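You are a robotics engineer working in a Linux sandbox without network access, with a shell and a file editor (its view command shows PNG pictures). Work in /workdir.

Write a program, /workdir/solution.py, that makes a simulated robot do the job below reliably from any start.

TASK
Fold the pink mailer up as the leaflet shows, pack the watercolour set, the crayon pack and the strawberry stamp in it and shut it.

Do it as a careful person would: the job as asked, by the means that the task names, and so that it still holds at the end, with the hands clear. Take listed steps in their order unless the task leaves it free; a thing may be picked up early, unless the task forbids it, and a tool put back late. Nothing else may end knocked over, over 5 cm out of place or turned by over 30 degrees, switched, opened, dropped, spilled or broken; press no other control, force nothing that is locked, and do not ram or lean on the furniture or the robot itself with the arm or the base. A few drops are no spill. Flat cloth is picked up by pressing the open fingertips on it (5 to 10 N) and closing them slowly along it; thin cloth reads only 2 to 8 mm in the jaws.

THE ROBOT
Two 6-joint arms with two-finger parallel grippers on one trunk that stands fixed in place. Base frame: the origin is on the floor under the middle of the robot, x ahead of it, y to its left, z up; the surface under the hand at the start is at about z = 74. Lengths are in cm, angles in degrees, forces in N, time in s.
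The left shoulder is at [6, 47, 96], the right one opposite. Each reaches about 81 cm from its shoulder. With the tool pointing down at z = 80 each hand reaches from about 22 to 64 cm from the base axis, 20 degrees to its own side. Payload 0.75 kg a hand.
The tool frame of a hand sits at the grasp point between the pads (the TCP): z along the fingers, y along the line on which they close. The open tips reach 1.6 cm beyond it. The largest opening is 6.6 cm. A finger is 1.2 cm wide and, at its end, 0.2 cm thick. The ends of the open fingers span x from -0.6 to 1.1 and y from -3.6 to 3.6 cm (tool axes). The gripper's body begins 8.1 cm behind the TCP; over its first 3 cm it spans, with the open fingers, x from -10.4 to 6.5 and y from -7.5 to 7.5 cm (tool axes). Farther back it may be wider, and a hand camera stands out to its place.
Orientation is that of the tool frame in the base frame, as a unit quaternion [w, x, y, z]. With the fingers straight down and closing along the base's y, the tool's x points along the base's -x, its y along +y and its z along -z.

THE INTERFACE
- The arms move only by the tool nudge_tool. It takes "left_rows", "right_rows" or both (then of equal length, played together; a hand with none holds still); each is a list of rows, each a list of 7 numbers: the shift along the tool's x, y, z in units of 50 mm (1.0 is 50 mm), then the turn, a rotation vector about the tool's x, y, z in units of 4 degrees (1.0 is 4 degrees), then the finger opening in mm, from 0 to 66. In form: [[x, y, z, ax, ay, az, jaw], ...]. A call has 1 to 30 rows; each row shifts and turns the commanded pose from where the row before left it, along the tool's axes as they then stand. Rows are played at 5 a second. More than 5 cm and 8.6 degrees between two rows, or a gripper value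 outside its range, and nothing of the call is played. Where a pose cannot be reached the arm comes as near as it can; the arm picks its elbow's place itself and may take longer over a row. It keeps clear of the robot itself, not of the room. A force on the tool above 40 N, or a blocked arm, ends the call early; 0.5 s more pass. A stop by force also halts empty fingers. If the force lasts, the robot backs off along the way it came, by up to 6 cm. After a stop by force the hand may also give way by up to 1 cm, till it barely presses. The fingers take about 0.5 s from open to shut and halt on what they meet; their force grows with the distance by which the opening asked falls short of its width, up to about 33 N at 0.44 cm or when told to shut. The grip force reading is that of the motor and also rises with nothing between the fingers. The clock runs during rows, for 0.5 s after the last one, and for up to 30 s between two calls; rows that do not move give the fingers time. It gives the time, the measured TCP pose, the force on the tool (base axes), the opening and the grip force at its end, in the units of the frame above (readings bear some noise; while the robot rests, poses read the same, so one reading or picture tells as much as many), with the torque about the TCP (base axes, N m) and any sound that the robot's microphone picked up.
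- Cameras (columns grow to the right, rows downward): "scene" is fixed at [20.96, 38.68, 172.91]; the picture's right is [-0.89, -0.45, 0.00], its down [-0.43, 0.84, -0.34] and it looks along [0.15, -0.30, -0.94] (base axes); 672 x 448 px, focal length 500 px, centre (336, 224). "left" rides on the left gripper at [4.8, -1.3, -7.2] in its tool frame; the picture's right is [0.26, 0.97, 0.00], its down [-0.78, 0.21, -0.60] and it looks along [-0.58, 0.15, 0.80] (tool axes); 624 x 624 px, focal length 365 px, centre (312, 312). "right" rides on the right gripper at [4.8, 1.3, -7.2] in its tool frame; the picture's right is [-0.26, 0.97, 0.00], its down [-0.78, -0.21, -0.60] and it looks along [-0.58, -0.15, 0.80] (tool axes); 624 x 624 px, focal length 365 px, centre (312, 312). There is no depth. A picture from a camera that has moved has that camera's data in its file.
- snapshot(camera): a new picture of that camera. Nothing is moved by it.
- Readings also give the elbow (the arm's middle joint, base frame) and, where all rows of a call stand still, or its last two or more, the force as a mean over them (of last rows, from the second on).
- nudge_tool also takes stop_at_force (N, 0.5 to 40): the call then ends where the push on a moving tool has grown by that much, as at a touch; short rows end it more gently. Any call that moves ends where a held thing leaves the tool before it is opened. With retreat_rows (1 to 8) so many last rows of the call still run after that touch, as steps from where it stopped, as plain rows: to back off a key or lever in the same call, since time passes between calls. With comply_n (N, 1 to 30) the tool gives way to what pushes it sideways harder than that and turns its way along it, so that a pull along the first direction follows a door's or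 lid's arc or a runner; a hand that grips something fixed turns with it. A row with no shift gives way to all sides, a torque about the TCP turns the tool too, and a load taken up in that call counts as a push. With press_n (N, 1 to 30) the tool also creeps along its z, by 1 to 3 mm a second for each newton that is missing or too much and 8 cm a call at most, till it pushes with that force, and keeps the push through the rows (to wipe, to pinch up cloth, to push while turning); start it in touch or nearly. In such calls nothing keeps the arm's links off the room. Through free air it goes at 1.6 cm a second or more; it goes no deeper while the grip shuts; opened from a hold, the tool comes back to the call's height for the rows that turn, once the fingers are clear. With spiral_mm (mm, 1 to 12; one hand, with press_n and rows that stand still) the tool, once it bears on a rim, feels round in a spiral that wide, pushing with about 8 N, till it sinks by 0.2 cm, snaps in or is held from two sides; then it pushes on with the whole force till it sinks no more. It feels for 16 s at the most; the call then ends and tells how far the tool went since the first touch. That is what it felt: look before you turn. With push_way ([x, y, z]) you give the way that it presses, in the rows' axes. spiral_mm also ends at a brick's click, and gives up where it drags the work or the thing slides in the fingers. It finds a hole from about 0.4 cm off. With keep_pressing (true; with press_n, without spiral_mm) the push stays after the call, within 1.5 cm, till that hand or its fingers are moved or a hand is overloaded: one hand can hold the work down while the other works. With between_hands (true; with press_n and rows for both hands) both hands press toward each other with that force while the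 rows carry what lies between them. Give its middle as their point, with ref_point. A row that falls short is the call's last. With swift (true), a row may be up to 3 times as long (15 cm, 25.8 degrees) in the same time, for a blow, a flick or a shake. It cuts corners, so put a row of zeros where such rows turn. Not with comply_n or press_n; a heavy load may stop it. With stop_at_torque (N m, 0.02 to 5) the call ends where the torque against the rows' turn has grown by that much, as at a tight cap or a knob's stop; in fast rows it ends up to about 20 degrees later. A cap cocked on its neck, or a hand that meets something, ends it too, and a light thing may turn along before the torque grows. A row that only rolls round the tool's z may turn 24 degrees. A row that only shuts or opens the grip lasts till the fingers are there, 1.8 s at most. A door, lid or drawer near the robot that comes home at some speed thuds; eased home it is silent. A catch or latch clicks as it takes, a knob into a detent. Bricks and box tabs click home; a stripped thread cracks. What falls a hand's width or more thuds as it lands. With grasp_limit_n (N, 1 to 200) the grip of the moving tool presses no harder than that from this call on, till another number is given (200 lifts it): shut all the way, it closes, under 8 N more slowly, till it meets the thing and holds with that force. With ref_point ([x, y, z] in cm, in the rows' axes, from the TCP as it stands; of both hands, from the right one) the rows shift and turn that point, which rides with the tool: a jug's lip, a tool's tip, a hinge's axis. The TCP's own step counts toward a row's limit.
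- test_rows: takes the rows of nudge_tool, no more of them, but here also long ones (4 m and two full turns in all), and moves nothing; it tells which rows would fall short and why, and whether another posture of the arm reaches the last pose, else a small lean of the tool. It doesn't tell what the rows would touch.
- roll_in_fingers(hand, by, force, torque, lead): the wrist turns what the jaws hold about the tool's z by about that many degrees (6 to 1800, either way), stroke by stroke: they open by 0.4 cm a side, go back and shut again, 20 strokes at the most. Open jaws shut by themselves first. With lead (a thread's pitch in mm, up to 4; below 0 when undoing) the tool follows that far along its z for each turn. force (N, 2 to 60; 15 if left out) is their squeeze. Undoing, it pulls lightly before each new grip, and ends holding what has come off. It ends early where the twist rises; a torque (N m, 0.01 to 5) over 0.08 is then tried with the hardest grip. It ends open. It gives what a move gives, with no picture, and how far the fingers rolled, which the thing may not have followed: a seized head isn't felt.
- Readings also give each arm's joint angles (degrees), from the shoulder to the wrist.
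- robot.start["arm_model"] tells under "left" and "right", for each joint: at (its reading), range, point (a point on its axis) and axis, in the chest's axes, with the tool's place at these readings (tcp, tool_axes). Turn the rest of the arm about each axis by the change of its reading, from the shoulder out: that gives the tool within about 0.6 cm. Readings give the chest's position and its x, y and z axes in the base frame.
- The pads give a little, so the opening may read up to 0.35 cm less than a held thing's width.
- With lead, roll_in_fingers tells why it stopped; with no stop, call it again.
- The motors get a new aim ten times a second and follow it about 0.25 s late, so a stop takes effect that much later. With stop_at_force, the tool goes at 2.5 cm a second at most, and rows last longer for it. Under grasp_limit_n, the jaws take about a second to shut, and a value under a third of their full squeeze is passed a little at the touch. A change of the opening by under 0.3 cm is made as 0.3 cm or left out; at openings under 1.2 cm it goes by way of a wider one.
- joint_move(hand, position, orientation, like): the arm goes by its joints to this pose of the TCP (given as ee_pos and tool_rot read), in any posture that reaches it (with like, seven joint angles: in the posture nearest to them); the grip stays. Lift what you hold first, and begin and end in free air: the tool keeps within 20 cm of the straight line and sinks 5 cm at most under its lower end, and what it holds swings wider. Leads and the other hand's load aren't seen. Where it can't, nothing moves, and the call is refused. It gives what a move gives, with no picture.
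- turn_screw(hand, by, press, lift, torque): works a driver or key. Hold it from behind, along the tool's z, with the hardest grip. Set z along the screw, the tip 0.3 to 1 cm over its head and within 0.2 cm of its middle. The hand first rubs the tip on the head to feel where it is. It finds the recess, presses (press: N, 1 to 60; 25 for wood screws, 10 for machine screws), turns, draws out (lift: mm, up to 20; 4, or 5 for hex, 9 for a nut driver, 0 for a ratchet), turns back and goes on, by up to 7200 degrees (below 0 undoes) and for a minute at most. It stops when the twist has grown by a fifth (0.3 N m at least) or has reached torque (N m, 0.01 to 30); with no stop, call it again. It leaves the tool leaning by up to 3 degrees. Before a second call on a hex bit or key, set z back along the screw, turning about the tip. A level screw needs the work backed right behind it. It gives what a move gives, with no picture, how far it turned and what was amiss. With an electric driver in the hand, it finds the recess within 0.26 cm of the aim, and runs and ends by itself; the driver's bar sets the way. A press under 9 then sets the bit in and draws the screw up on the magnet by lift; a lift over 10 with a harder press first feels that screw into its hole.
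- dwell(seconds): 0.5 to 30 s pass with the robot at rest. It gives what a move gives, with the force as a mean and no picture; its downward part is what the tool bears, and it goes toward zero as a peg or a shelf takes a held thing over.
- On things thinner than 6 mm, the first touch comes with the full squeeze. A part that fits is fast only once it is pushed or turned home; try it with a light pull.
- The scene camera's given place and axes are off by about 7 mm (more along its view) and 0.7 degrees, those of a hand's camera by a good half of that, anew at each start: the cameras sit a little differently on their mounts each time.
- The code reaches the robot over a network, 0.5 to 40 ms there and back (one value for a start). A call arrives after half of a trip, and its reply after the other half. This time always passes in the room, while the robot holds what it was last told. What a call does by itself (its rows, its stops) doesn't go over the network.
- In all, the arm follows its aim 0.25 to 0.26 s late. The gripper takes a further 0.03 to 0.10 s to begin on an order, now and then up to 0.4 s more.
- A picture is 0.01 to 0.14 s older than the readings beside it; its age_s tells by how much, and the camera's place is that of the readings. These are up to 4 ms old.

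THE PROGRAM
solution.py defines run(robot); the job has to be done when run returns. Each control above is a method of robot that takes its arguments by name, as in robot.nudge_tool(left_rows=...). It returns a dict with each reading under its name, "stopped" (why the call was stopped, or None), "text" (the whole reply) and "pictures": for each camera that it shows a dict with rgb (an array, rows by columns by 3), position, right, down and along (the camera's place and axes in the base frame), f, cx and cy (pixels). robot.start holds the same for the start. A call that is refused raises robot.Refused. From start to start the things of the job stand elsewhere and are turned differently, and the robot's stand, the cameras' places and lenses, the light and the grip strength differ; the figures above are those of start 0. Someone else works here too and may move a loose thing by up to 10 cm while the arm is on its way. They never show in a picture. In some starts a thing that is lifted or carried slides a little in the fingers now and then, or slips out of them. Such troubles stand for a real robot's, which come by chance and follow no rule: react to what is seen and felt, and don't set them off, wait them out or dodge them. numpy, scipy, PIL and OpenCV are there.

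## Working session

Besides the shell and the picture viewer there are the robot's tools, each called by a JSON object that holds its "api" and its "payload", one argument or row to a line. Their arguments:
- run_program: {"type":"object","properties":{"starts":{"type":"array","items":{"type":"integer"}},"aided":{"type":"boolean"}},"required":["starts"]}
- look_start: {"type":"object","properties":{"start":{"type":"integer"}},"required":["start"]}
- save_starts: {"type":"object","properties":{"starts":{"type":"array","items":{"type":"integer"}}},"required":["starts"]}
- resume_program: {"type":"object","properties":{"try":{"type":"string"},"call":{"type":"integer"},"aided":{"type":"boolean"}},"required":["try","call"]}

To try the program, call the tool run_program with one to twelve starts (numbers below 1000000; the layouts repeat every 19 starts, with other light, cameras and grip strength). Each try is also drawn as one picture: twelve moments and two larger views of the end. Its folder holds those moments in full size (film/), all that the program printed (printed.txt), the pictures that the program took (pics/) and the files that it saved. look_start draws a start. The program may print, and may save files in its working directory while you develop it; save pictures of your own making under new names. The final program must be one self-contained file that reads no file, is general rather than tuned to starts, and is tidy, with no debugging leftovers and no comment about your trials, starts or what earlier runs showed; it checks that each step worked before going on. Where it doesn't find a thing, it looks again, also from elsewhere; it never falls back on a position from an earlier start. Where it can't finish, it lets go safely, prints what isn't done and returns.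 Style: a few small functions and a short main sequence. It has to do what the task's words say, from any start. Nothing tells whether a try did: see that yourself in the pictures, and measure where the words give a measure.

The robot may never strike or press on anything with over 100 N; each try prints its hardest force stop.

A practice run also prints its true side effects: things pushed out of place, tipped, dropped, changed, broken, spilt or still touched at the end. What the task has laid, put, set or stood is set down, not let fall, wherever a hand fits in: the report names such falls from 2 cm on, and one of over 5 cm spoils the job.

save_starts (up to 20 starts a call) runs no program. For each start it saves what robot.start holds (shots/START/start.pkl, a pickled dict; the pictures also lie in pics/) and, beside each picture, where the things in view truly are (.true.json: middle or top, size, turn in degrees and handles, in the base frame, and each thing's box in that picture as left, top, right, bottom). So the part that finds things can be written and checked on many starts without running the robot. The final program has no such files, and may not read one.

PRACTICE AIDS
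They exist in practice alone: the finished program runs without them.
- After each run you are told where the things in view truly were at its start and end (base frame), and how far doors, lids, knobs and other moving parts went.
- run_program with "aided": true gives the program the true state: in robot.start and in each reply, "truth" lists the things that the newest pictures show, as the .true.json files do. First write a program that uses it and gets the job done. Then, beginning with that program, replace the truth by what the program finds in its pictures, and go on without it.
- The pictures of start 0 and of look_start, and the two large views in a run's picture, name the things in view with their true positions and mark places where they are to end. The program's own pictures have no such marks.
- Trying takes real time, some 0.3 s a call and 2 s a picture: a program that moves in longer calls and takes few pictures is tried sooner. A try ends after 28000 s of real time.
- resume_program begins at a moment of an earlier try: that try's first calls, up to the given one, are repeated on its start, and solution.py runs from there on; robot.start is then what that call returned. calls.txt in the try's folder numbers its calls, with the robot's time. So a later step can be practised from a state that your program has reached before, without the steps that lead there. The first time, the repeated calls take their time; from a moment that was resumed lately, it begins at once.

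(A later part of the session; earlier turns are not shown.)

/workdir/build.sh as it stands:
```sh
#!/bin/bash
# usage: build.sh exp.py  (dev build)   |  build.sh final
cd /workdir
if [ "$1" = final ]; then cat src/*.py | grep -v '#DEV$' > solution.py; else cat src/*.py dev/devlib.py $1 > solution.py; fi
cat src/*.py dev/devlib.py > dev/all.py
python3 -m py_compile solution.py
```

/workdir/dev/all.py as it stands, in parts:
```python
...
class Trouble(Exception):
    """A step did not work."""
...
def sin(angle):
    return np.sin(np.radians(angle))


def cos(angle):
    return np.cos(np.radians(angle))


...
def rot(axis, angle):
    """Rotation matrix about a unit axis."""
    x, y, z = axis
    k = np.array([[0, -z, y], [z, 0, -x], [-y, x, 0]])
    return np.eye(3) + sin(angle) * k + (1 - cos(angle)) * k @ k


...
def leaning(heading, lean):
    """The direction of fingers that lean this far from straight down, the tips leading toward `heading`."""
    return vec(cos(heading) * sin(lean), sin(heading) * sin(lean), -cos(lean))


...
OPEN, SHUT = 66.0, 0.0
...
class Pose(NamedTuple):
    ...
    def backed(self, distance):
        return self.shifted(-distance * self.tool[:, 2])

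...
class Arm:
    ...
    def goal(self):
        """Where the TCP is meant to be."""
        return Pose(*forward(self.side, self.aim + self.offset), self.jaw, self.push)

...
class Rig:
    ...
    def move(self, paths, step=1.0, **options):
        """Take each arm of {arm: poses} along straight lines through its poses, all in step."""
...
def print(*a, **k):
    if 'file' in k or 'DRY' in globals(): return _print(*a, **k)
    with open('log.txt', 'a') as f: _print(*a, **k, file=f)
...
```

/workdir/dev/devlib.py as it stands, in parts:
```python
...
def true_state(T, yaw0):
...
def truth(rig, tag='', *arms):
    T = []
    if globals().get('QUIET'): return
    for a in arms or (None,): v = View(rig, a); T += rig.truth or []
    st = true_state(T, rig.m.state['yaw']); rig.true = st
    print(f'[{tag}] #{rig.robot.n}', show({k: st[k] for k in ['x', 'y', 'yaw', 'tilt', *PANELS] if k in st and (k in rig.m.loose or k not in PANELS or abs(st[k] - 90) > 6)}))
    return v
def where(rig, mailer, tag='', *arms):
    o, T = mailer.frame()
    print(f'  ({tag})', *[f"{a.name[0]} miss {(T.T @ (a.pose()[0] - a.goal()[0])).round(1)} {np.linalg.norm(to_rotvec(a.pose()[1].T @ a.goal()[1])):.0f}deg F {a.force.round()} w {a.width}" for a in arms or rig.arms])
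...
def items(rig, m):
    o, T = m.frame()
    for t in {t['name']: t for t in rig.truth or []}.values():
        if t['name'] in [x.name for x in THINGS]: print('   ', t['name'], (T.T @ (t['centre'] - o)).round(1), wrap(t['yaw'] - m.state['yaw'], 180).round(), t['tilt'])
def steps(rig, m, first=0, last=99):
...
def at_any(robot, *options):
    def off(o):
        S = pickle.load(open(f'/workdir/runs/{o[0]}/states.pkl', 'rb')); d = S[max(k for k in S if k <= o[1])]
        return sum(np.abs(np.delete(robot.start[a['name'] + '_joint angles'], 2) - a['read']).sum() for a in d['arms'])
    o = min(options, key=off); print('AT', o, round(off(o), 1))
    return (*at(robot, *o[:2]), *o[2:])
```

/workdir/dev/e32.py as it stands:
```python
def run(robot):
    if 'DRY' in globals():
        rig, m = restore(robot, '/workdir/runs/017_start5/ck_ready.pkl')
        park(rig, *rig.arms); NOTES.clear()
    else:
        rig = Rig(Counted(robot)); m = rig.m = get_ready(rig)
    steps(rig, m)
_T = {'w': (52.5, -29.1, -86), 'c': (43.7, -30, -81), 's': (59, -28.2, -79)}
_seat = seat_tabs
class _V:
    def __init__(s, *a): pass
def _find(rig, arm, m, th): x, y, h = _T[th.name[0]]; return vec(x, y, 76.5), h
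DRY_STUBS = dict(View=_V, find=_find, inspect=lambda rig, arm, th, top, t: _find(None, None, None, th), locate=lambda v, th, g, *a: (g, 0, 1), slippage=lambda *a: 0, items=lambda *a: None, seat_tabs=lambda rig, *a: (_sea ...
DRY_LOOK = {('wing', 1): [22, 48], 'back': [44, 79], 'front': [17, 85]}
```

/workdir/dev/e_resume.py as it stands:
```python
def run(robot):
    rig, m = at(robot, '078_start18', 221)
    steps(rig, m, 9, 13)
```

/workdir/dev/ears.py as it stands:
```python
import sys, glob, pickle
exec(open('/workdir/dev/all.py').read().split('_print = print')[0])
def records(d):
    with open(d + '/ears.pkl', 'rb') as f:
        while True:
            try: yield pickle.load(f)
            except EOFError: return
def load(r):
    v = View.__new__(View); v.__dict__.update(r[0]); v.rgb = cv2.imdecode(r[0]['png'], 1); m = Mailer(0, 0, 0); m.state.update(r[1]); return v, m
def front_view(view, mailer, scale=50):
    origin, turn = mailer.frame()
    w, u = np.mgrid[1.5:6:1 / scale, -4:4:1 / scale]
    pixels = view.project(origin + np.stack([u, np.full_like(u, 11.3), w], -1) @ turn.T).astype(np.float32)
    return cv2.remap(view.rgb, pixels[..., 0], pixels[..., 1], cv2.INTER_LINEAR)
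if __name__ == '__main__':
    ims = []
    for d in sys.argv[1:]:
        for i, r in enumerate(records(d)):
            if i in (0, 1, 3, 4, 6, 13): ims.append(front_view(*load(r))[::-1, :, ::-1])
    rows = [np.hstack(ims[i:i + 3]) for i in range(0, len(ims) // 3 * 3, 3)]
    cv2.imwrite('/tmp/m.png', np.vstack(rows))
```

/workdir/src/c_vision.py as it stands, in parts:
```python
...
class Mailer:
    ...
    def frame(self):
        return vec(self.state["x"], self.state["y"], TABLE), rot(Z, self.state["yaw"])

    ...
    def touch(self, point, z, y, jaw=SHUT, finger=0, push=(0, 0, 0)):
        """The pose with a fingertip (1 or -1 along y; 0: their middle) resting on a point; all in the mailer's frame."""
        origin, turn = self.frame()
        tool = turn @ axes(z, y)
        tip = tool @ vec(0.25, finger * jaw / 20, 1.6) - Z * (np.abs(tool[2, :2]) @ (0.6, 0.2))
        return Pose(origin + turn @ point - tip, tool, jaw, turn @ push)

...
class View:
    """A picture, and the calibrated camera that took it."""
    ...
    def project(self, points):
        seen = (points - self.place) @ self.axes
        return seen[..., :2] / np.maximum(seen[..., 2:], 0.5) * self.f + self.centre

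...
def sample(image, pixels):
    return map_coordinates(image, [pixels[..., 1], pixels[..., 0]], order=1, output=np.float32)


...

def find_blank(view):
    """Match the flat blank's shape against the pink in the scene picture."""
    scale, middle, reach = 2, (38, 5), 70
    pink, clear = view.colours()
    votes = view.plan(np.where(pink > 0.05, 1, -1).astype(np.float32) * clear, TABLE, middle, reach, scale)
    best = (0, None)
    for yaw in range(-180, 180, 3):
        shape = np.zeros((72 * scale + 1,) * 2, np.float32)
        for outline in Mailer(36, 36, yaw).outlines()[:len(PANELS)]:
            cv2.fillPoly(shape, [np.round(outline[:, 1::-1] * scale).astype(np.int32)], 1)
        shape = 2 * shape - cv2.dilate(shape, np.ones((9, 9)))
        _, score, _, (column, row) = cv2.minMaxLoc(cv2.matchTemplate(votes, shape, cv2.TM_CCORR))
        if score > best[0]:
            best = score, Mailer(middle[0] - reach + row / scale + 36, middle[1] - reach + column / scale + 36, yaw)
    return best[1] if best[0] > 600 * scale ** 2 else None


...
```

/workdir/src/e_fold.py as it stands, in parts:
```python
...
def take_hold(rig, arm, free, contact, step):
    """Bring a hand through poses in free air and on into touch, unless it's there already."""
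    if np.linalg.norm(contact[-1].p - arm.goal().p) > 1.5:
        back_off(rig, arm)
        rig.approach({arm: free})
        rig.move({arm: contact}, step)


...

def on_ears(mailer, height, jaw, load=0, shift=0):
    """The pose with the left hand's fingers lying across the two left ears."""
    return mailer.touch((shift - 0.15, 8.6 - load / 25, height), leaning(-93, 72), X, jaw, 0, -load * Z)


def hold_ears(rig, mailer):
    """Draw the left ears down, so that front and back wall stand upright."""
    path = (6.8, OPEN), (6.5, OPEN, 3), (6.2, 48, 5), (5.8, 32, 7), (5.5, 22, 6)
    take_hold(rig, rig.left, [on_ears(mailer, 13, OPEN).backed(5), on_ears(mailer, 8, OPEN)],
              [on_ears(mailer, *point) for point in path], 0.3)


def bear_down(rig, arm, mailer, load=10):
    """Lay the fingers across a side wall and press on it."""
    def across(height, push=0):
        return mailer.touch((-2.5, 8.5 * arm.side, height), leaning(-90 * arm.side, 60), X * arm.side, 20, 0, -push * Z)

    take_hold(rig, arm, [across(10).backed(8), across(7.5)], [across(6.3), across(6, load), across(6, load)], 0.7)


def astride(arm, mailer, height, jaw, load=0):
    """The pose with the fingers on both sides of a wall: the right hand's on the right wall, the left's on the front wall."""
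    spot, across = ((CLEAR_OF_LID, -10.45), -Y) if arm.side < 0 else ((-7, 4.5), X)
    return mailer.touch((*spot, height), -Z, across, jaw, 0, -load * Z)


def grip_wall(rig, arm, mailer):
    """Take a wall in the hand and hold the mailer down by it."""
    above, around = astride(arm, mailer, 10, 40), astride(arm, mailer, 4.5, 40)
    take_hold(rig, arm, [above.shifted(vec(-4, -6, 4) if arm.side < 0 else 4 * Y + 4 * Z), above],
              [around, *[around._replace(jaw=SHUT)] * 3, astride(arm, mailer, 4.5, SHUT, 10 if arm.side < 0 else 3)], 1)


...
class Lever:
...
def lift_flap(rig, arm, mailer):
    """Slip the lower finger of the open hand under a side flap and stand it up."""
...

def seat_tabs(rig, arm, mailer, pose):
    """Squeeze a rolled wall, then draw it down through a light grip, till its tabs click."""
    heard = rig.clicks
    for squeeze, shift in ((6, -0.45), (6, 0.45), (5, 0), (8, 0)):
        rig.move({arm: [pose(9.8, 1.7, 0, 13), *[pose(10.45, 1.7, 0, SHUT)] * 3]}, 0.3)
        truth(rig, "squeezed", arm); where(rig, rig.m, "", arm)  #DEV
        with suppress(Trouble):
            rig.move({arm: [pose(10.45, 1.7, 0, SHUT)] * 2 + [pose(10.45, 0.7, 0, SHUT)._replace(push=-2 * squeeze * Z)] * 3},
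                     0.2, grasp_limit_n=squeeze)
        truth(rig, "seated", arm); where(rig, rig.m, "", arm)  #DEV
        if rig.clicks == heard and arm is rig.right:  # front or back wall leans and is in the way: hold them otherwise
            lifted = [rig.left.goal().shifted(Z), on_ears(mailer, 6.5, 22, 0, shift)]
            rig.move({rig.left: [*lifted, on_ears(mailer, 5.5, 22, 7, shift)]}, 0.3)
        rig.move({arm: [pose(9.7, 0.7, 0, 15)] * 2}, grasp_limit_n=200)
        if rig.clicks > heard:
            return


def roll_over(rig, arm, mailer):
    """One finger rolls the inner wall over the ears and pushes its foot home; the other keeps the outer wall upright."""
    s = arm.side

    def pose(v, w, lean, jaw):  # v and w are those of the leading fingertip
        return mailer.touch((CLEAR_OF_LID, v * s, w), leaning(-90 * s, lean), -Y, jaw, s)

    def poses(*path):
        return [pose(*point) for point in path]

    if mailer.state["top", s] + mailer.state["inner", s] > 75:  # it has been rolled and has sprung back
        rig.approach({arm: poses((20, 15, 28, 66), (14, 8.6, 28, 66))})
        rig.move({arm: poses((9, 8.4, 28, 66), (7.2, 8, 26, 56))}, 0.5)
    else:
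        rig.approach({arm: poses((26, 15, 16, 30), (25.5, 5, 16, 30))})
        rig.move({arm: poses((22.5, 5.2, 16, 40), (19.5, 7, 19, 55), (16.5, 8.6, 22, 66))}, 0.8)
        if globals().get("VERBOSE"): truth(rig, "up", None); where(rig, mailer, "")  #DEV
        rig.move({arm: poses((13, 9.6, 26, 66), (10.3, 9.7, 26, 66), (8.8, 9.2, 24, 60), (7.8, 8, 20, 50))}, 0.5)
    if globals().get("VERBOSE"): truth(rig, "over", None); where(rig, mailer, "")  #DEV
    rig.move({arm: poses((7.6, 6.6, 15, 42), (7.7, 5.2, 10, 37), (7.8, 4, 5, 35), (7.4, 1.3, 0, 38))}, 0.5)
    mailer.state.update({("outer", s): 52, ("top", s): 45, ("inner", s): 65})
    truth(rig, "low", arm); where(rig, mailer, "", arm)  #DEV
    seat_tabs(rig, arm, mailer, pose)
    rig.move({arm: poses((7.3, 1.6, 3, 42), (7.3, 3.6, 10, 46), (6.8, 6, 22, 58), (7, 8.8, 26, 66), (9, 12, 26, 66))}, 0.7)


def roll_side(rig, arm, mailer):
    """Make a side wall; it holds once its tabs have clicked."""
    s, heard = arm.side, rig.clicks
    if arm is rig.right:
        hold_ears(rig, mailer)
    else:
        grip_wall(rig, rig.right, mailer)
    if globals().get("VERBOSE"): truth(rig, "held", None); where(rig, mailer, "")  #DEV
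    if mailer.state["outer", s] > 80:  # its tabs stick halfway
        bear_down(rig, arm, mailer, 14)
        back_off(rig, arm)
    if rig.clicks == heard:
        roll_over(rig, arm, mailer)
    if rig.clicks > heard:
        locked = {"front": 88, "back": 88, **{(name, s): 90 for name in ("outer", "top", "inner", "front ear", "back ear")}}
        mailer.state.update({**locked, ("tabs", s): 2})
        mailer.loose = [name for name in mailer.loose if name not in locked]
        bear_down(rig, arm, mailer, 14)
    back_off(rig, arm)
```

View /tmp/m.png

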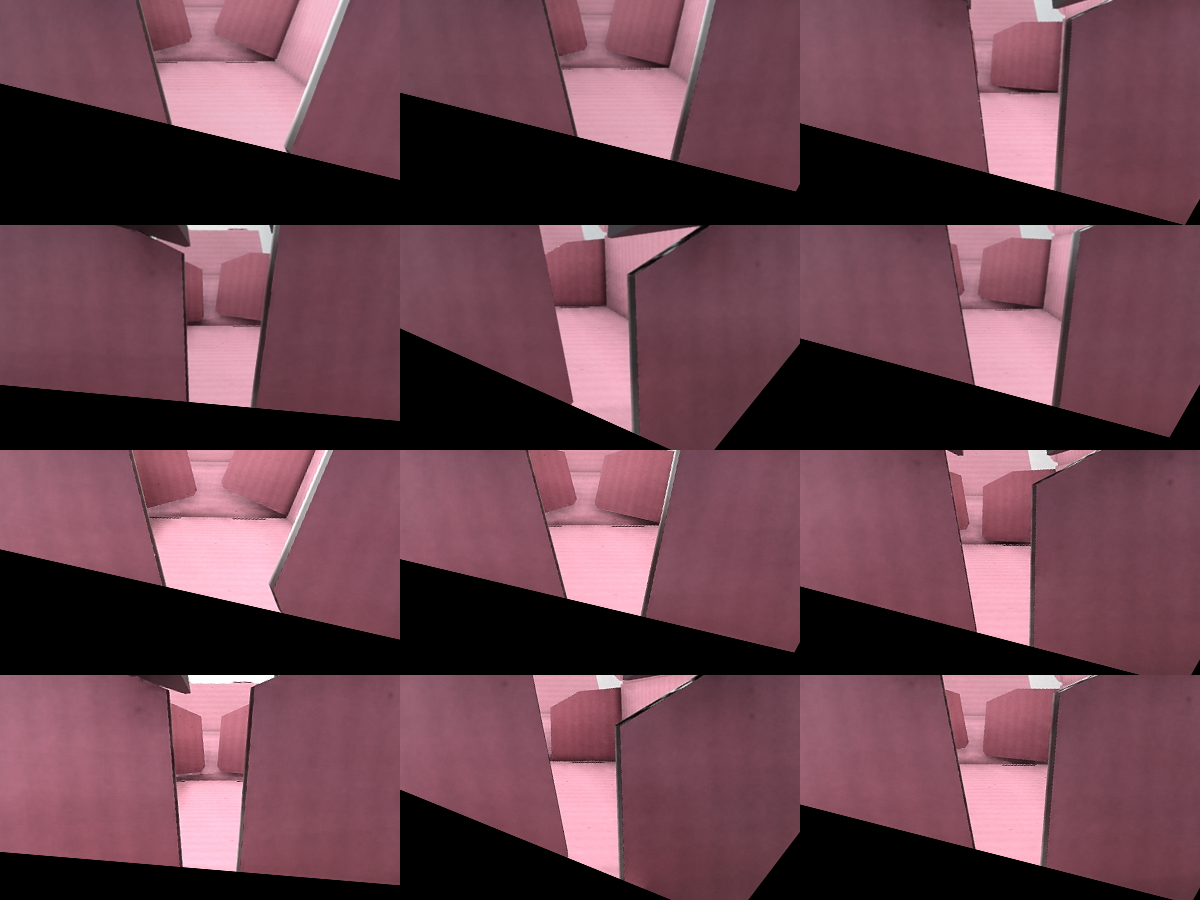

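```bash
cd /workdir; cat >> src/c_vision.py <<'EOF'
EOF
cat > dev/ears2.py <<'EOF'
exec(open('/workdir/dev/ears.py').read().split("if __name__")[0])
def wall_angles(view, mailer):
    """How far front and back wall are folded, told by the ends of the left ears as the hand that holds them sees them."""
    origin, turn = mailer.frame()
    w, u = np.mgrid[2.6:5.1:0.05, -3.5:3.5:0.02]
    grey, leans = cv2.GaussianBlur(view.rgb.sum(2, dtype=np.float32), (0, 0), 1), np.arange(-24, 24.1, 0.25)
    edges = []
    for lean in leans:
        points = np.stack([u + (w - 4) * sin(lean) / cos(lean), np.full_like(u, 11.3), w], -1)
        rows = sample(grey, view.project(origin + points @ turn.T))
        edges.append(np.sqrt(np.abs(np.diff(rows)) / (rows[:, 1:] + 30) * (rows[:, 1:] * rows[:, :-1] > 0)).mean(0))
    edges, found = np.array(edges), []
    for _ in range(2):
        row, column = np.unravel_index(edges.argmax(), edges.shape)
        found.append((column, leans[row], edges.max()))
        edges[:, max(column - 38, 0):column + 38] = 0
    (c0, front, s0), (c1, back, s1) = sorted(found)
    return 90 + front, 90 - back, (c1 - c0) * 0.02, s0, s1, edges.max()
E = []
for d in sys.argv[1:]:
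    e = []
    for r in records(d):
        t = time.time(); a = wall_angles(*load(r)); st = r[2]
        e.append((a[0] - st['front'], a[1] - st['back'], *a[2:]))
    e = np.array(e); print(d, len(e), 'front', e[:, 0].round(1), '\n  back', e[:, 1].round(1), '\n  gap', e[:, 2].min(), e[:, 2].max(), 'score', e[:, 3:5].min(), 'third', e[:, 5].max(), round(time.time() - t, 2))
EOF
python3 dev/ears2.py runs/104_start54 runs/105_start52
```

```text
runs/104_start54 18 front [-0.8  0.1  0.2  0.5 -0.   0.6  0.3  0.1  0.2  0.2  0.1  0.5  0.3  0.3  0.4  0.4  0.1  0.5] 
  back [ 0.  -1.5 -0.  -0.8 -0.5 -0.6 -0.8 -0.2 -0.5 -0.6 -0.8 -0.3 -0.2 -0.3 -0.2 -0.3 -0.5  0. ] 
  gap 1.44 2.7800000000000002 score 0.3318151533603668 third 0.12422868609428406 0.23
runs/105_start52 18 front [-0.1  0.   0.4  0.7  0.   0.4  0.8  0.5  0.5  0.2  0.3  0.3  0.5  0.5  0.3  0.2  0.3  0.3] 
  back [-1.3 -1.1 -0.8 -0.7  0.3 -0.8 -0.8 -0.5 -0.7 -0.8 -0.5 -0.5 -0.7 -0.9 -1.  -0.7 -0.8 -0.5] 
  gap 1.28 2.56 score 0.3273864984512329 third 0.10234081000089645 0.24
```

```bash
cd /workdir; python3 - <<'EOF'
p='src/c_vision.py'; s=open(p).read()
s=s.replace('''def find_blank(view):''','''def wall_angles(view, mailer):
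    """How far front and back wall are folded, told by the ends of the left ears as the hand that holds them sees them."""
    origin, turn = mailer.frame()
    w, u = np.mgrid[2.6:5.1:0.05, -3.5:3.5:0.02]
    grey, leans = cv2.GaussianBlur(view.rgb.sum(2, dtype=np.float32), (0, 0), 1), np.arange(-24, 24.1, 0.25)

    def edges(lean):
        points = np.stack([u + (w - 4) * sin(lean) / cos(lean), np.full_like(u, 11.3), w], -1)
        rows = sample(grey, view.project(origin + points @ turn.T))
        return np.sqrt(np.abs(np.diff(rows)) / (rows[:, 1:] + 30) * (rows[:, 1:] * rows[:, :-1] > 0)).mean(0)

    strength, found = np.array([edges(lean) for lean in leans]), []
    for _ in range(2):
        row, column = np.unravel_index(strength.argmax(), strength.shape)
        found.append((column, leans[row]))
        print("   edge", column, round(strength.max(), 2), end="")  #DEV
        strength[:, max(column - 38, 0):column + 38] = 0
    (_, front), (_, back) = sorted(found)
    print("   third", round(strength.max(), 2), end=""); walls_seen(view, mailer, 90 + front, 90 - back)  #DEV
    return 90 + front, 90 - back


def find_blank(view):''')
open(p,'w').write(s)

p='src/e_fold.py'; s=open(p).read()
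old=s[s.index('def on_ears'):s.index('def bear_down')]
new='''def hold_ears(rig, mailer):
    """Lay the left hand's fingers across the two left ears and draw these together, which raises front and back wall."""
    def across(height, jaw=OPEN, load=0, u=0.35):
        return mailer.touch((u, 8.6 - load / 25, height), leaning(-93, 72), X, jaw, 0, -load * Z)

    take_hold(rig, rig.left, [across(13).backed(5), across(8.2)],
              [across(6.9), across(6.6, OPEN, 3), across(6.3, 48, 5, 0.2), across(5.95, 34, 6, 0.05)], 0.3)


def set_walls(rig, mailer, angle, tolerance):
    """Bring front and back wall to this angle by the held ears: the hand's roll levels them, its opening moves both."""
    arm = rig.left
    for _ in range(8):
        front, back = wall_angles(View(rig, arm), mailer)
        if max(abs(front - angle), abs(back - angle)) < tolerance:
            return
        pose, wider = arm.goal(), np.clip(front + back - 2 * angle, -12, 12)
        rolled = pose._replace(tool=pose.tool @ rot(Z, np.clip((back - front) * 24 / pose.jaw, -10, 10)))
        wider = np.sign(wider) * max(abs(wider), 3.2) * (abs(wider) > tolerance)
        if not 12 < pose.jaw + wider < OPEN or abs(rolled.tool[2, 1]) > sin(30):
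            break
        rig.move({arm: [rolled, *[rolled._replace(p=pose.p + 0.04 * wider * Z, jaw=pose.jaw + wider)] * 2]})
    raise Trouble("front and back wall can't be stood upright")


'''
s=s.replace(old,new)
old=s[s.index('def seat_tabs'):s.index('def roll_over')]
new='''def seat_tabs(rig, arm, mailer, pose):
    """Squeeze a rolled wall, then draw it down through a light grip, till its tabs click."""
    heard = rig.clicks
    for squeeze in (6, 6, 5, 8):
        if arm is rig.right:
            set_walls(rig, mailer, 88.3, 2)
        rig.move({arm: [pose(9.8, 1.7, 0, 13), *[pose(10.45, 1.7, 0, SHUT)] * 3]}, 0.3)
        truth(rig, "squeezed", arm); where(rig, rig.m, "", arm)  #DEV
        if arm.width < 0.6:
            raise Trouble("the fingers missed the side wall")
        with suppress(Trouble):
            rig.move({arm: [pose(10.45, 1.7, 0, SHUT)] * 2 + [pose(10.45, 0.7, 0, SHUT)._replace(push=-2 * squeeze * Z)] * 3},
                     0.2, grasp_limit_n=squeeze)
        truth(rig, "seated", arm); where(rig, rig.m, "", arm)  #DEV
        rig.move({arm: [pose(9.7, 0.7, 0, 15)] * 2}, grasp_limit_n=200)
        if rig.clicks > heard:
            return


'''
s=s.replace(old,new)
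s=s.replace('''        rig.move({arm: poses((9, 8.4, 28, 66), (7.2, 8, 26, 56))}, 0.5)
''','''        over = poses((9, 8.4, 28, 66), (7.2, 8, 26, 56))
''')
s=s.replace('''        rig.move({arm: poses((13, 9.6, 26, 66), (10.3, 9.7, 26, 66), (8.8, 9.2, 24, 60), (7.8, 8, 20, 50))}, 0.5)
    if globals().get("VERBOSE"): truth(rig, "over", None); where(rig, mailer, "")  #DEV
''','''        over = poses((13, 9.6, 26, 66), (10.3, 9.7, 26, 66), (8.8, 9.2, 24, 60), (7.8, 8, 20, 50))
    rig.move({arm: over}, 0.5)
    if globals().get("VERBOSE"): truth(rig, "over", None); where(rig, mailer, "")  #DEV
    if arm is rig.right:  # only now, when the flap is past the lid's wing
        set_walls(rig, mailer, 87.8, 1.6)
''')
s=s.replace('''        hold_ears(rig, mailer)
    else:
        grip_wall(rig, rig.right, mailer)
    if globals''','''        hold_ears(rig, mailer)
        set_walls(rig, mailer, 82.5, 2.5)
    else:
        grip_wall(rig, rig.right, mailer)
    if globals''')
s=s.replace('''    s, heard = arm.side, rig.clicks
    if arm is rig.right:
''','''    s, heard = arm.side, rig.clicks
    if mailer.state["outer", s] < 18:  # it has been flattened again
        lift_flap(rig, arm, mailer)
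    if arm is rig.right:
''')
open(p,'w').write(s)
EOF
cat >> dev/devlib.py <<'EOF'
def walls_seen(view, m, front, back):
    st = true_state(view.truth or [], m.state['yaw']); a = view.arm
    print(f"  walls {front:.1f}/{back:.1f} true {st.get('front', 0):.1f}/{st.get('back', 0):.1f} jaw {a.jaw:.0f} w {a.width} roll {np.degrees(np.arcsin(a.goal().tool[2, 1])):.0f} dz {a.pose()[0][2] - a.goal()[0][2]:.1f}")
    with open('ears.pkl', 'ab') as f: pickle.dump((dict({k: x for k, x in view.__dict__.items() if k not in ('rig', 'arm', 'truth', 'rgb')}, png=cv2.imencode('.png', view.rgb)[1]), dict(m.state), st, a.pose(), a.width), f)
EOF
cat > dev/e43.py <<'EOF'
VERBOSE=True
def run(robot):
    rig, m = at_any(robot, ('093_start54', 240), ('093_start52', 229), ('093_start53', 213))[:2]
    steps(rig, m, 9, 10)
EOF
./build.sh dev/e43.py; awk '/^== 19/,0' runs/093_start44/log.txt | head -24 | cut -c1-170; grep -h -E '^\[(wrapped|over|in)\]' runs/093_start*/log.txt | sed -E 's/x=.*yaw=[-0-9]+//' | cut -c1-70 | paste - - - | head -12
```

```text
== 19 close_lid from call 439
[wrapped] #446 x=38.7 y=-0.1 yaw=2 lid=19 tuck=104 Lw=95 Rw=95
  (1.7) r miss [-0.2  0.2  0.6] 1deg F [10.  4.  2.] w 4.02
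[over] #448 x=39.5 y=-0.1 yaw=6 lid=51 tuck=99 Lw=95 Rw=95
  (3.7) r miss [-0.   0.   0.1] 1deg F [ 9.  4. -5.] w 3.81
[in] #450 x=39.8 y=0.1 yaw=6 lid=62 tuck=99 Lw=95 Rw=95
  () r miss [0.6 0.3 1.9] 2deg F [-1. -4. 24.] w 3.16
[taken] #452 x=39.9 y=0.0 yaw=7 lid=75 tuck=61 Lw=95 Rw=95
  () r miss [ 0.5 -0.   0.3] 1deg F [-4. -0. -5.] w 6.59
[pressed] #455 x=39.9 y=0.0 yaw=7 lid=87 tuck=38 Lw=95 Rw=95
  () r miss [ 0.5 -0.1  0.1] 1deg F [ 2.  1. 14.] w 6.59
[look] #461 t=1209 x=39.7 y=-0.1 yaw=7 lid=58 tuck=43(!48) Lw=93 Rw=92 e=0.96
MOVED [41.1  3.6 12. ] [39  0  0]
[look] #468 t=1222 x=41.9 y=3.8 yaw=9 lid=73 tuck=42(!49) Lw=93 Rw=92 e=0.99
MOVED [44.3  7.9 12. ] [39  0  0]
[look] #476 t=1238 x=43.8 y=7.9 yaw=11 lid=58 tuck=46 Lw=93 Rw=92 e=0.97
MOVED [45.8 12.  12. ] [39  0  0]
[look] #484 t=1255 x=45.9 y=12.1 yaw=15 lid=58 tuck=47 Lw=92 Rw=92 e=0.99
STOP stopped in row 3 (left hand): the force on the tool passed its limit at 40 N (the readings [  9.7 -12.    3.6] [-1.9 -0.1 -1.8]
  aligned left [0. 0. 0.] 1274.3 None
  aligned right [-0.  -0.1 -0. ] 1275.0 None
Starting over: stopped in row 3 (left hand): the force on the tool passed its limit at 40 N (the readings are from after the stop); the commanded pose is now the measured
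   at ['fold:1396', 'bring:839', 'carry:806', 'move:283', '_play2:1514'] 493
[trouble] #494 x=46.7 y=11.1 yaw=16 lid=87 tuck=36 Lw=94 Rw=95
[wrapped] #518  lid=16 tuck=112 Lw=94 Rw=98	[over] #520  lid=44 tuck=115 Lw=94 Rw=98	[in] #522  lid=70 tuck=112 Lw=94 Rw=98
[wrapped] #456  lid=14 tuck=114 Lw=93 Rw=97	[over] #458  lid=43 tuck=115 Lw=93 Rw=97	[in] #460  lid=70 tuck=113 Lw=93 Rw=97
[wrapped] #461  lid=7 tuck=111 Lw=95 Rw=95	[over] #463  lid=45 tuck=113 Lw=94 Rw=94	[in] #465  lid=70 tuck=117 Lw=94 Rw=94
[wrapped] #492  lid=14 tuck=110 Lw=91 Rw=96	[over] #494  lid=43 tuck=117 Lw=91 Rw=94	[in] #496  lid=70 tuck=125 Lw=91 Rw=94
[wrapped] #446  lid=19 tuck=104 Lw=95 Rw=95	[over] #448  lid=51 tuck=99 Lw=95 Rw=95	[in] #450  lid=62 tuck=99 Lw=95 Rw=95
[wrapped] #450  lid=15 tuck=110 Lw=94 Rw=95	[over] #452  lid=44 tuck=117 Lw=94 Rw=95	[in] #454  lid=70 tuck=121 Lw=94 Rw=94
[wrapped] #437  lid=14 tuck=109 Lw=94 Rw=96	[over] #439  lid=44 tuck=114 Lw=94 Rw=91	[in] #441  lid=70 tuck=118 Lw=94 Rw=91
[wrapped] #470  lid=14 tuck=112 Lw=94 Rw=98	[over] #472  lid=47 tuck=112 Lw=94 Rw=98	[in] #474  lid=70 tuck=113 Lw=94 Rw=98
[wrapped] #440  lid=13 tuck=108 Lw=96 Rw=96	[over] #442  lid=46 tuck=109 Lw=94 Rw=93	[in] #444  lid=70 tuck=109 Lw=94 Rw=93
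```

{"api": "resume_program", "payload": {
  "try": "093_start52",
  "call": 229,
  "aided": true
}}

```text
start 52: the program ran to its end; ended at 730 s after 38 calls; force stops 0; side effects: none; picture: runs/106_start52/film.png
truly, at the start (base frame, cm): pink mailer middle [29.1, 3.0, 74.1], turned -109.0 degrees; watercolour set middle [39.3, -29.3, 75.7], turned -90.0 degrees; pink mailer inside top [29.5, 2.9, 74.3], turned -109.0 degrees; crayon pack middle [30.5, -29.6, 75.7], turned -85.0 degrees; strawberry stamp middle [48.1, -29.0, 75.8], turned -83.0 degrees; pink mailer back wall middle [38.6, -0.3, 74.1], turned to -0.0 degrees (shut 90.0, open 0.0); prize board middle [39.3, -29.3, 74.4], turned -88.0 degrees; pink mailer left back ear middle [43.0, 12.5, 74.1], turned to 0.0 degrees (shut 90.0, open 0.0); pink mailer lid middle [47.9, -3.6, 74.1], turned to 0.0 degrees (shut 90.0, open 0.0); pink mailer left outer wall middle [33.8, 16.4, 74.1], turned to 0.0 degrees (shut 90.0, open 0.0); pink mailer right back ear middle [34.0, -13.0, 74.1], turned to 0.0 degrees (shut 90.0, open 0.0); pink mailer front wall middle [19.7, 6.3, 74.1], turned to 0.0 degrees (shut 90.0, open 0.0); pink mailer right outer wall middle [24.4, -10.4, 74.1], turned to 0.0 degrees (shut 90.0, open 0.0); pink mailer left lid wing middle [52.1, 7.9, 74.1], turned to 0.0 degrees (shut 90.0, open 0.0); pink mailer left wall top middle [35.1, 20.0, 74.1], turned to 0.0 degrees (shut 90.0, open 0.0); pink mailer right lid wing middle [44.0, -15.2, 74.1], turned to 0.0 degrees (shut 90.0, open 0.0)
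truly, at the end (base frame, cm): pink mailer middle [35.0, 11.1, 74.1], turned -95.0 degrees; watercolour set middle [39.3, -29.3, 75.7], turned -90.0 degrees; pink mailer inside top [35.4, 11.1, 74.3], turned -95.0 degrees; crayon pack middle [30.5, -29.6, 75.7], turned -85.0 degrees; strawberry stamp middle [48.1, -29.0, 75.8], turned -83.0 degrees; pink mailer left lid wing middle [41.8, 22.8, 87.5], turned to -2.7 degrees (shut 90.0, open 0.0); pink mailer left inner wall middle [36.9, 32.7, 74.2], turned to -0.0 degrees (shut 90.0, open 0.0); pink mailer left wall top middle [36.6, 29.0, 74.2], turned to 0.6 degrees (shut 90.0, open 0.0); pink mailer tuck flap middle [39.1, 10.8, 96.8], turned to 0.1 degrees (shut 90.0, open 0.0); prize board middle [39.3, -29.3, 74.4], turned -88.0 degrees; pink mailer left back ear middle [39.7, 21.8, 77.4], turned to 78.5 degrees (shut 90.0, open 0.0); pink mailer left front ear middle [32.2, 22.2, 77.5], turned to 84.8 degrees (shut 90.0, open 0.0); pink mailer left outer wall middle [36.2, 25.3, 74.2], turned to 0.3 degrees (shut 90.0, open 0.0); pink mailer lid middle [40.6, 10.6, 87.4], turned to 9.6 degrees (shut 90.0, open 0.0); pink mailer back wall middle [41.7, 10.5, 77.6], turned to 89.8 degrees (shut 90.0, open 0.0); pink mailer front wall middle [28.3, 11.7, 77.5], turned to 89.0 degrees (shut 90.0, open 0.0)
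truly, parts that move: pink mailer back wall turns from 90 (shut) to 0 (open) degrees: -0 at the start, -0 to 90.6 on the way, 89.8 at the end; pink mailer left back ear turns from 90 (shut) to 0 (open) degrees: 0 at the start, 0 to 83.9 on the way, 78.5 at the end; pink mailer lid turns from 90 (shut) to 0 (open) degrees: 0 at the start, 0 to 9.6 on the way, 9.6 at the end; pink mailer left outer wall turns from 90 (shut) to 0 (open) degrees: 0 at the start, 0 to 0.8 on the way, 0.3 at the end; pink mailer right back ear turns from 90 (shut) to 0 (open) degrees: 0 at the start, 0 to 101.2 on the way, 89.5 at the end; pink mailer front wall turns from 90 (shut) to 0 (open) degrees: 0 at the start, 0 to 89.3 on the way, 89 at the end; pink mailer right outer wall turns from 90 (shut) to 0 (open) degrees: 0 at the start, 0 to 91.6 on the way, 89.9 at the end; pink mailer left lid wing turns from 90 (shut) to 0 (open) degrees: 0 at the start, -2.8 to 0 on the way, -2.7 at the end
```

{"api": "resume_program", "payload": {
  "try": "093_start54",
  "call": 240,
  "aided": true
}}

```text
start 54: the program ran to its end; ended at 759 s after 38 calls; force stops 0; side effects: none; picture: runs/107_start54/film.png
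truly, at the start (base frame, cm): pink mailer middle [29.3, 2.2, 74.2], turned -76.0 degrees; watercolour set middle [35.6, -26.6, 75.7], turned -94.0 degrees; pink mailer inside top [29.7, 2.3, 74.3], turned -76.0 degrees; crayon pack middle [26.8, -26.2, 75.8], turned -89.0 degrees; strawberry stamp middle [44.4, -27.0, 75.8], turned -87.0 degrees; prize board middle [35.6, -26.6, 74.5], turned -92.0 degrees; pink mailer right inner wall middle [34.5, -18.8, 74.1], turned to -0.0 degrees (shut 90.0, open 0.0); pink mailer front wall middle [19.6, -0.1, 74.1], turned to 0.0 degrees (shut 90.0, open 0.0); pink mailer right outer wall middle [32.7, -11.6, 74.2], turned to 0.0 degrees (shut 90.0, open 0.0); pink mailer back wall middle [39.1, 4.6, 74.2], turned to -0.0 degrees (shut 90.0, open 0.0); pink mailer right front ear middle [22.9, -13.2, 74.1], turned to -0.0 degrees (shut 90.0, open 0.0); pink mailer right wall top middle [33.6, -15.2, 74.2], turned to -0.0 degrees (shut 90.0, open 0.0); pink mailer right back ear middle [42.2, -8.5, 74.2], turned to -0.0 degrees (shut 90.0, open 0.0); pink mailer left outer wall middle [26.0, 16.1, 74.2], turned to -0.0 degrees (shut 90.0, open 0.0); pink mailer left front ear middle [16.5, 13.0, 74.1], turned to 0.0 degrees (shut 90.0, open 0.0); pink mailer left back ear middle [35.8, 17.7, 74.2], turned to 0.0 degrees (shut 90.0, open 0.0)
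truly, at the end (base frame, cm): pink mailer middle [34.9, 11.6, 74.1], turned -95.0 degrees; watercolour set middle [35.1, -26.2, 75.7], turned -95.0 degrees; pink mailer inside top [35.3, 11.6, 74.3], turned -95.0 degrees; crayon pack middle [26.4, -25.9, 75.7], turned -89.0 degrees; strawberry stamp middle [43.9, -26.6, 75.8], turned -88.0 degrees; pink mailer left lid wing middle [42.3, 23.2, 87.5], turned to -3.0 degrees (shut 90.0, open 0.0); pink mailer left inner wall middle [36.8, 33.2, 74.3], turned to 0.1 degrees (shut 90.0, open 0.0); pink mailer left wall top middle [36.5, 29.5, 74.2], turned to 0.8 degrees (shut 90.0, open 0.0); pink mailer tuck flap middle [40.3, 11.1, 96.9], turned to 0.1 degrees (shut 90.0, open 0.0); pink mailer left back ear middle [39.6, 22.4, 77.4], turned to 75.7 degrees (shut 90.0, open 0.0); pink mailer left front ear middle [32.1, 22.8, 77.5], turned to 82.8 degrees (shut 90.0, open 0.0); pink mailer left outer wall middle [36.2, 25.8, 74.2], turned to 0.3 degrees (shut 90.0, open 0.0); prize board middle [35.1, -26.2, 74.4], turned -93.0 degrees; pink mailer lid middle [41.0, 11.0, 87.4], turned to 4.6 degrees (shut 90.0, open 0.0); pink mailer back wall middle [41.5, 11.0, 77.6], turned to 89.8 degrees (shut 90.0, open 0.0); pink mailer front wall middle [28.1, 12.2, 77.5], turned to 87.8 degrees (shut 90.0, open 0.0)
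truly, parts that move: pink mailer right inner wall turns from 90 (shut) to 0 (open) degrees: -0 at the start, -0 to 109.7 on the way, 85.4 at the end; pink mailer front wall turns from 90 (shut) to 0 (open) degrees: 0 at the start, 0 to 88.2 on the way, 87.8 at the end; pink mailer right outer wall turns from 90 (shut) to 0 (open) degrees: 0 at the start, 0 to 92.3 on the way, 89.6 at the end; pink mailer back wall turns from 90 (shut) to 0 (open) degrees: -0 at the start, -0 to 90.3 on the way, 89.8 at the end; pink mailer right front ear turns from 90 (shut) to 0 (open) degrees: -0 at the start, -0 to 106.7 on the way, 89.5 at the end; pink mailer right wall top turns from 90 (shut) to 0 (open) degrees: -0 at the start, -0 to 98.1 on the way, 94.8 at the end; pink mailer right back ear turns from 90 (shut) to 0 (open) degrees: -0 at the start, -0 to 105.6 on the way, 89.6 at the end; pink mailer left outer wall turns from 90 (shut) to 0 (open) degrees: -0 at the start, -0 to 0.4 on the way, 0.3 at the end
```

```bash
cd /workdir; for d in $(ls -d runs/* | tail -2); do echo "## $d"; cat $d/log.txt | cut -c1-160 | head -34; done
```

```text
## runs/106_start52
AT ('093_start52', 229) 0.1
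resumed from state 229 at call 229
== 9 roll_side from call 229
   edge 227 0.61   edge 138 0.51   third 0.09  walls 78.8/83.0 true 78.5/83.9 jaw 34 w 3.23 roll -1 dz 0.4
   edge 230 0.6   edge 144 0.52   third 0.1  walls 80.8/82.0 true 80.3/82.5 jaw 31 w 3.2 roll 2 dz 0.5
[held] #237 x=35.2 y=11.5 yaw=-5 front=80 back=82 lid=9 Lfe=88 Lbe=82 Lw=-3 Rbe=81
  () l miss [ 0.5 -0.1  0.5] 1deg F [ 1.  0. 22.] w 3.2 r miss [ 0.2 -0.1  0.5] 1deg F [ 3.  0. -4.] w 6.6
[up] #241 x=35.2 y=11.5 yaw=-6 front=81 back=82 lid=9 Lfe=88 Lbe=82 Lw=-3 Rfe=83 Rbe=82 Ro=54 Rt=3 Ri=23
  () l miss [ 0.5 -0.1  0.5] 2deg F [ 1.  1. 24.] w 3.17 r miss [ 0.2 -0.4 -0. ] 0deg F [ -8. -11.   3.] w 6.6
[over] #243 x=35.2 y=11.5 yaw=-6 front=81 back=83 lid=9 Lfe=88 Lbe=82 Lw=-3 Rfe=99 Rbe=101 Ro=92 Rt=31 Ri=41
  () l miss [ 0.5 -0.1  0.5] 2deg F [ 0.  2. 23.] w 3.17 r miss [ 0.4 -0.2  0.2] 1deg F [ -6. -12.   5.] w 4.88
   edge 229 0.58   edge 143 0.47   third 0.15  walls 80.0/81.5 true 80.8/82.5 jaw 31 w 3.17 roll 2 dz 0.5
   edge 218 0.54   edge 153 0.48   third 0.08  walls 84.8/86.2 true 85.4/87.1 jaw 19 w 1.62 roll 3 dz 0.5
   edge 213 0.46   edge 162 0.44   third 0.08  walls 87.5/87.2 true 87.7/89.4 jaw 14 w 1.07 roll 5 dz 0.4
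[low] #250 x=35.2 y=11.5 yaw=-6 front=88 back=89 lid=9 Lfe=88 Lbe=83 Lw=-3 Rfe=90 Rbe=90 Ro=89 Rt=98 Ri=54
  () r miss [0.3 0.1 0.4] 1deg F [-11. -21.   4.] w 3.83
   edge 162 0.6   edge 210 0.52   third 0.08  walls 88.0/89.0 true 88.0/89.4 jaw 14 w 1.1 roll 5 dz 0.5
[squeezed] #253 x=35.3 y=11.5 yaw=-6 front=88 back=89 lid=9 Lfe=89 Lbe=84 Lw=-3 Ro=90 Rt=76 Ri=104
  () r miss [0.3 0.  0.2] 1deg F [12. 26. -6.] w 0.85
  SOUND 254 heard: click, click
[seated] #255 x=35.2 y=11.1 yaw=-6 front=89 back=90 lid=10 Lfe=86 Lbe=79 Lw=-3 Ro=90 Rt=84 Ri=96
  () r miss [ 0.1 -0.3 -0.4] 0deg F [ 0.  3. 25.] w 0.9
[look] #265 t=722 x=35.3 y=10.7 yaw=-5 lid=13 Lfe=103(!86) Lbe=88(!79) e=0.79
END
## runs/107_start54
AT ('093_start54', 240) 0.3
resumed from state 240 at call 240
== 9 roll_side from call 240
   edge 250 0.55   edge 154 0.48   third 0.11  walls 82.5/81.0 true 82.3/81.4 jaw 34 w 3.25 roll -1 dz 0.3
[held] #246 x=35.0 y=11.9 yaw=-5 front=82 back=81 lid=4 Lfe=84 Lbe=78 Lw=-3 Rfe=84
  () l miss [0.3 0.1 0.3] 1deg F [ 6.  2. 20.] w 3.25 r miss [ 0.1 -0.   0.4] 1deg F [ 4. -0. -3.] w 6.6
[up] #250 x=35.0 y=11.9 yaw=-5 front=82 back=82 lid=4 Lfe=85 Lbe=79 Lw=-3 Rfe=84 Rbe=82 Ro=58 Rt=3 Ri=18
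  () l miss [0.3 0.1 0.3] 1deg F [ 3.  2. 24.] w 3.23 r miss [ 0.1 -0.   0. ] 1deg F [ -8. -12.   2.] w 6.6
[over] #252 x=35.0 y=11.9 yaw=-5 front=82 back=82 lid=4 Lfe=85 Lbe=79 Lw=-3 Rfe=107 Rbe=106 Ro=92 Rt=38 Ri=33
  () l miss [0.2 0.  0.3] 1deg F [ 3.  3. 22.] w 3.23 r miss [ 0.2 -0.2  0.1] 0deg F [ -9. -18.   4.] w 4.95
   edge 244 0.54   edge 152 0.53   third 0.11  walls 82.8/82.8 true 82.5/81.9 jaw 34 w 3.23 roll -1 dz 0.3
   edge 161 0.63   edge 243 0.53   third 0.12  walls 86.0/82.8 true 85.4/84.2 jaw 24 w 2.28 roll -1 dz 0.5
   edge 235 0.52   edge 165 0.5   third 0.07  walls 87.5/86.0 true 86.5/87.1 jaw 17 w 1.43 roll -4 dz 0.4
   edge 232 0.52   edge 164 0.51   third 0.07  walls 86.8/86.8 true 86.0/88.3 jaw 14 w 1.41 roll -6 dz 0.6
[low] #261 x=35.0 y=11.9 yaw=-5 front=86 back=88 lid=4 Lfe=87 Lbe=80 Lw=-3 Rbe=90 Ro=89 Rt=98 Ri=54
  () r miss [0.  0.2 0.2] 0deg F [-10. -20.   4.] w 3.88
   edge 227 0.52   edge 160 0.41   third 0.07  walls 86.5/87.0 true 86.3/88.3 jaw 14 w 1.38 roll -6 dz 0.5
[squeezed] #264 x=35.0 y=11.9 yaw=-5 front=86 back=88 lid=4 Lfe=87 Lbe=80 Lw=-3 Rbe=90 Ro=90 Rt=70 Ri=110
  () r miss [ 0.  -0.   0.1] 0deg F [ 4. 10. -6.] w 0.83
  SOUND 265 heard: click, click
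[seated] #266 x=35.0 y=11.6 yaw=-5 front=88 back=90 lid=5 Lfe=84 Lbe=77 Lw=-3 Rbe=90 Ro=90 Rt=84 Ri=96
  () r miss [-0.1 -0.3 -0.5] 1deg F [-1.  3. 23.] w 0.92
[look] #276 t=751 x=35.7(!35.0) y=11.3 yaw=-6 lid=8 Lfe=95(!83) Lbe=87(!76) e=0.81
END
```

```bash
cd /workdir; ls; wc -l src/*.py; cat build.sh go.sh sum.sh
```

```text
__pycache__
build.sh
dev
go.sh
last.sh
pics
runs
shots
solution.py
src
start0
sum.sh
   73 src/a_head.py
  234 src/b_arm.py
  349 src/c_vision.py
  103 src/d_setup.py
  355 src/e_fold.py
  213 src/f_pack.py
   69 src/g_shut.py
   65 src/h_main.py
 1461 total
#!/bin/bash
# usage: build.sh exp.py  (dev build)   |  build.sh final
cd /workdir
if [ "$1" = final ]; then cat src/*.py | grep -v '#DEV$' > solution.py; else cat src/*.py dev/devlib.py $1 > solution.py; fi
cat src/*.py dev/devlib.py > dev/all.py
python3 -m py_compile solution.py
#!/bin/bash
# go.sh            : dev build that runs all steps from the start
# go.sh TRY CALL FIRST [LAST] : dev build that resumes
cd /workdir
if [ -z "$1" ]; then ./build.sh dev/e32.py; else
printf "def run(robot):\n    rig, m = at(robot, '$1', $2)\n    steps(rig, m, $3, ${4:-99})\n" > dev/e_resume.py; ./build.sh dev/e_resume.py; fi
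#!/bin/bash
# sum.sh TRY : one block per start with what went wrong
cd /workdir
for d in runs/$1_start*; do echo "## ${d#runs/} $(grep -c '^END' $d/log.txt) stages: $(awk '/^== /{if(n>e)printf "%s:%d ",s,n; s=$2; n=0; e=1} /^\[look\]/{n++} /\(slid\)/{n--} END{if(n>e)printf "%s:%d ",s,n}' $d/log.txt) $(grep '^\[look\]' $d/log.txt | tail -1 | cut -c8-120)"
grep -E '^(Starting|FAILED|MOVED|   at|Not done)|thud' $d/log.txt | cut -c1-170; grep -E 'Error|Traceback' $d/printed.txt; done
```

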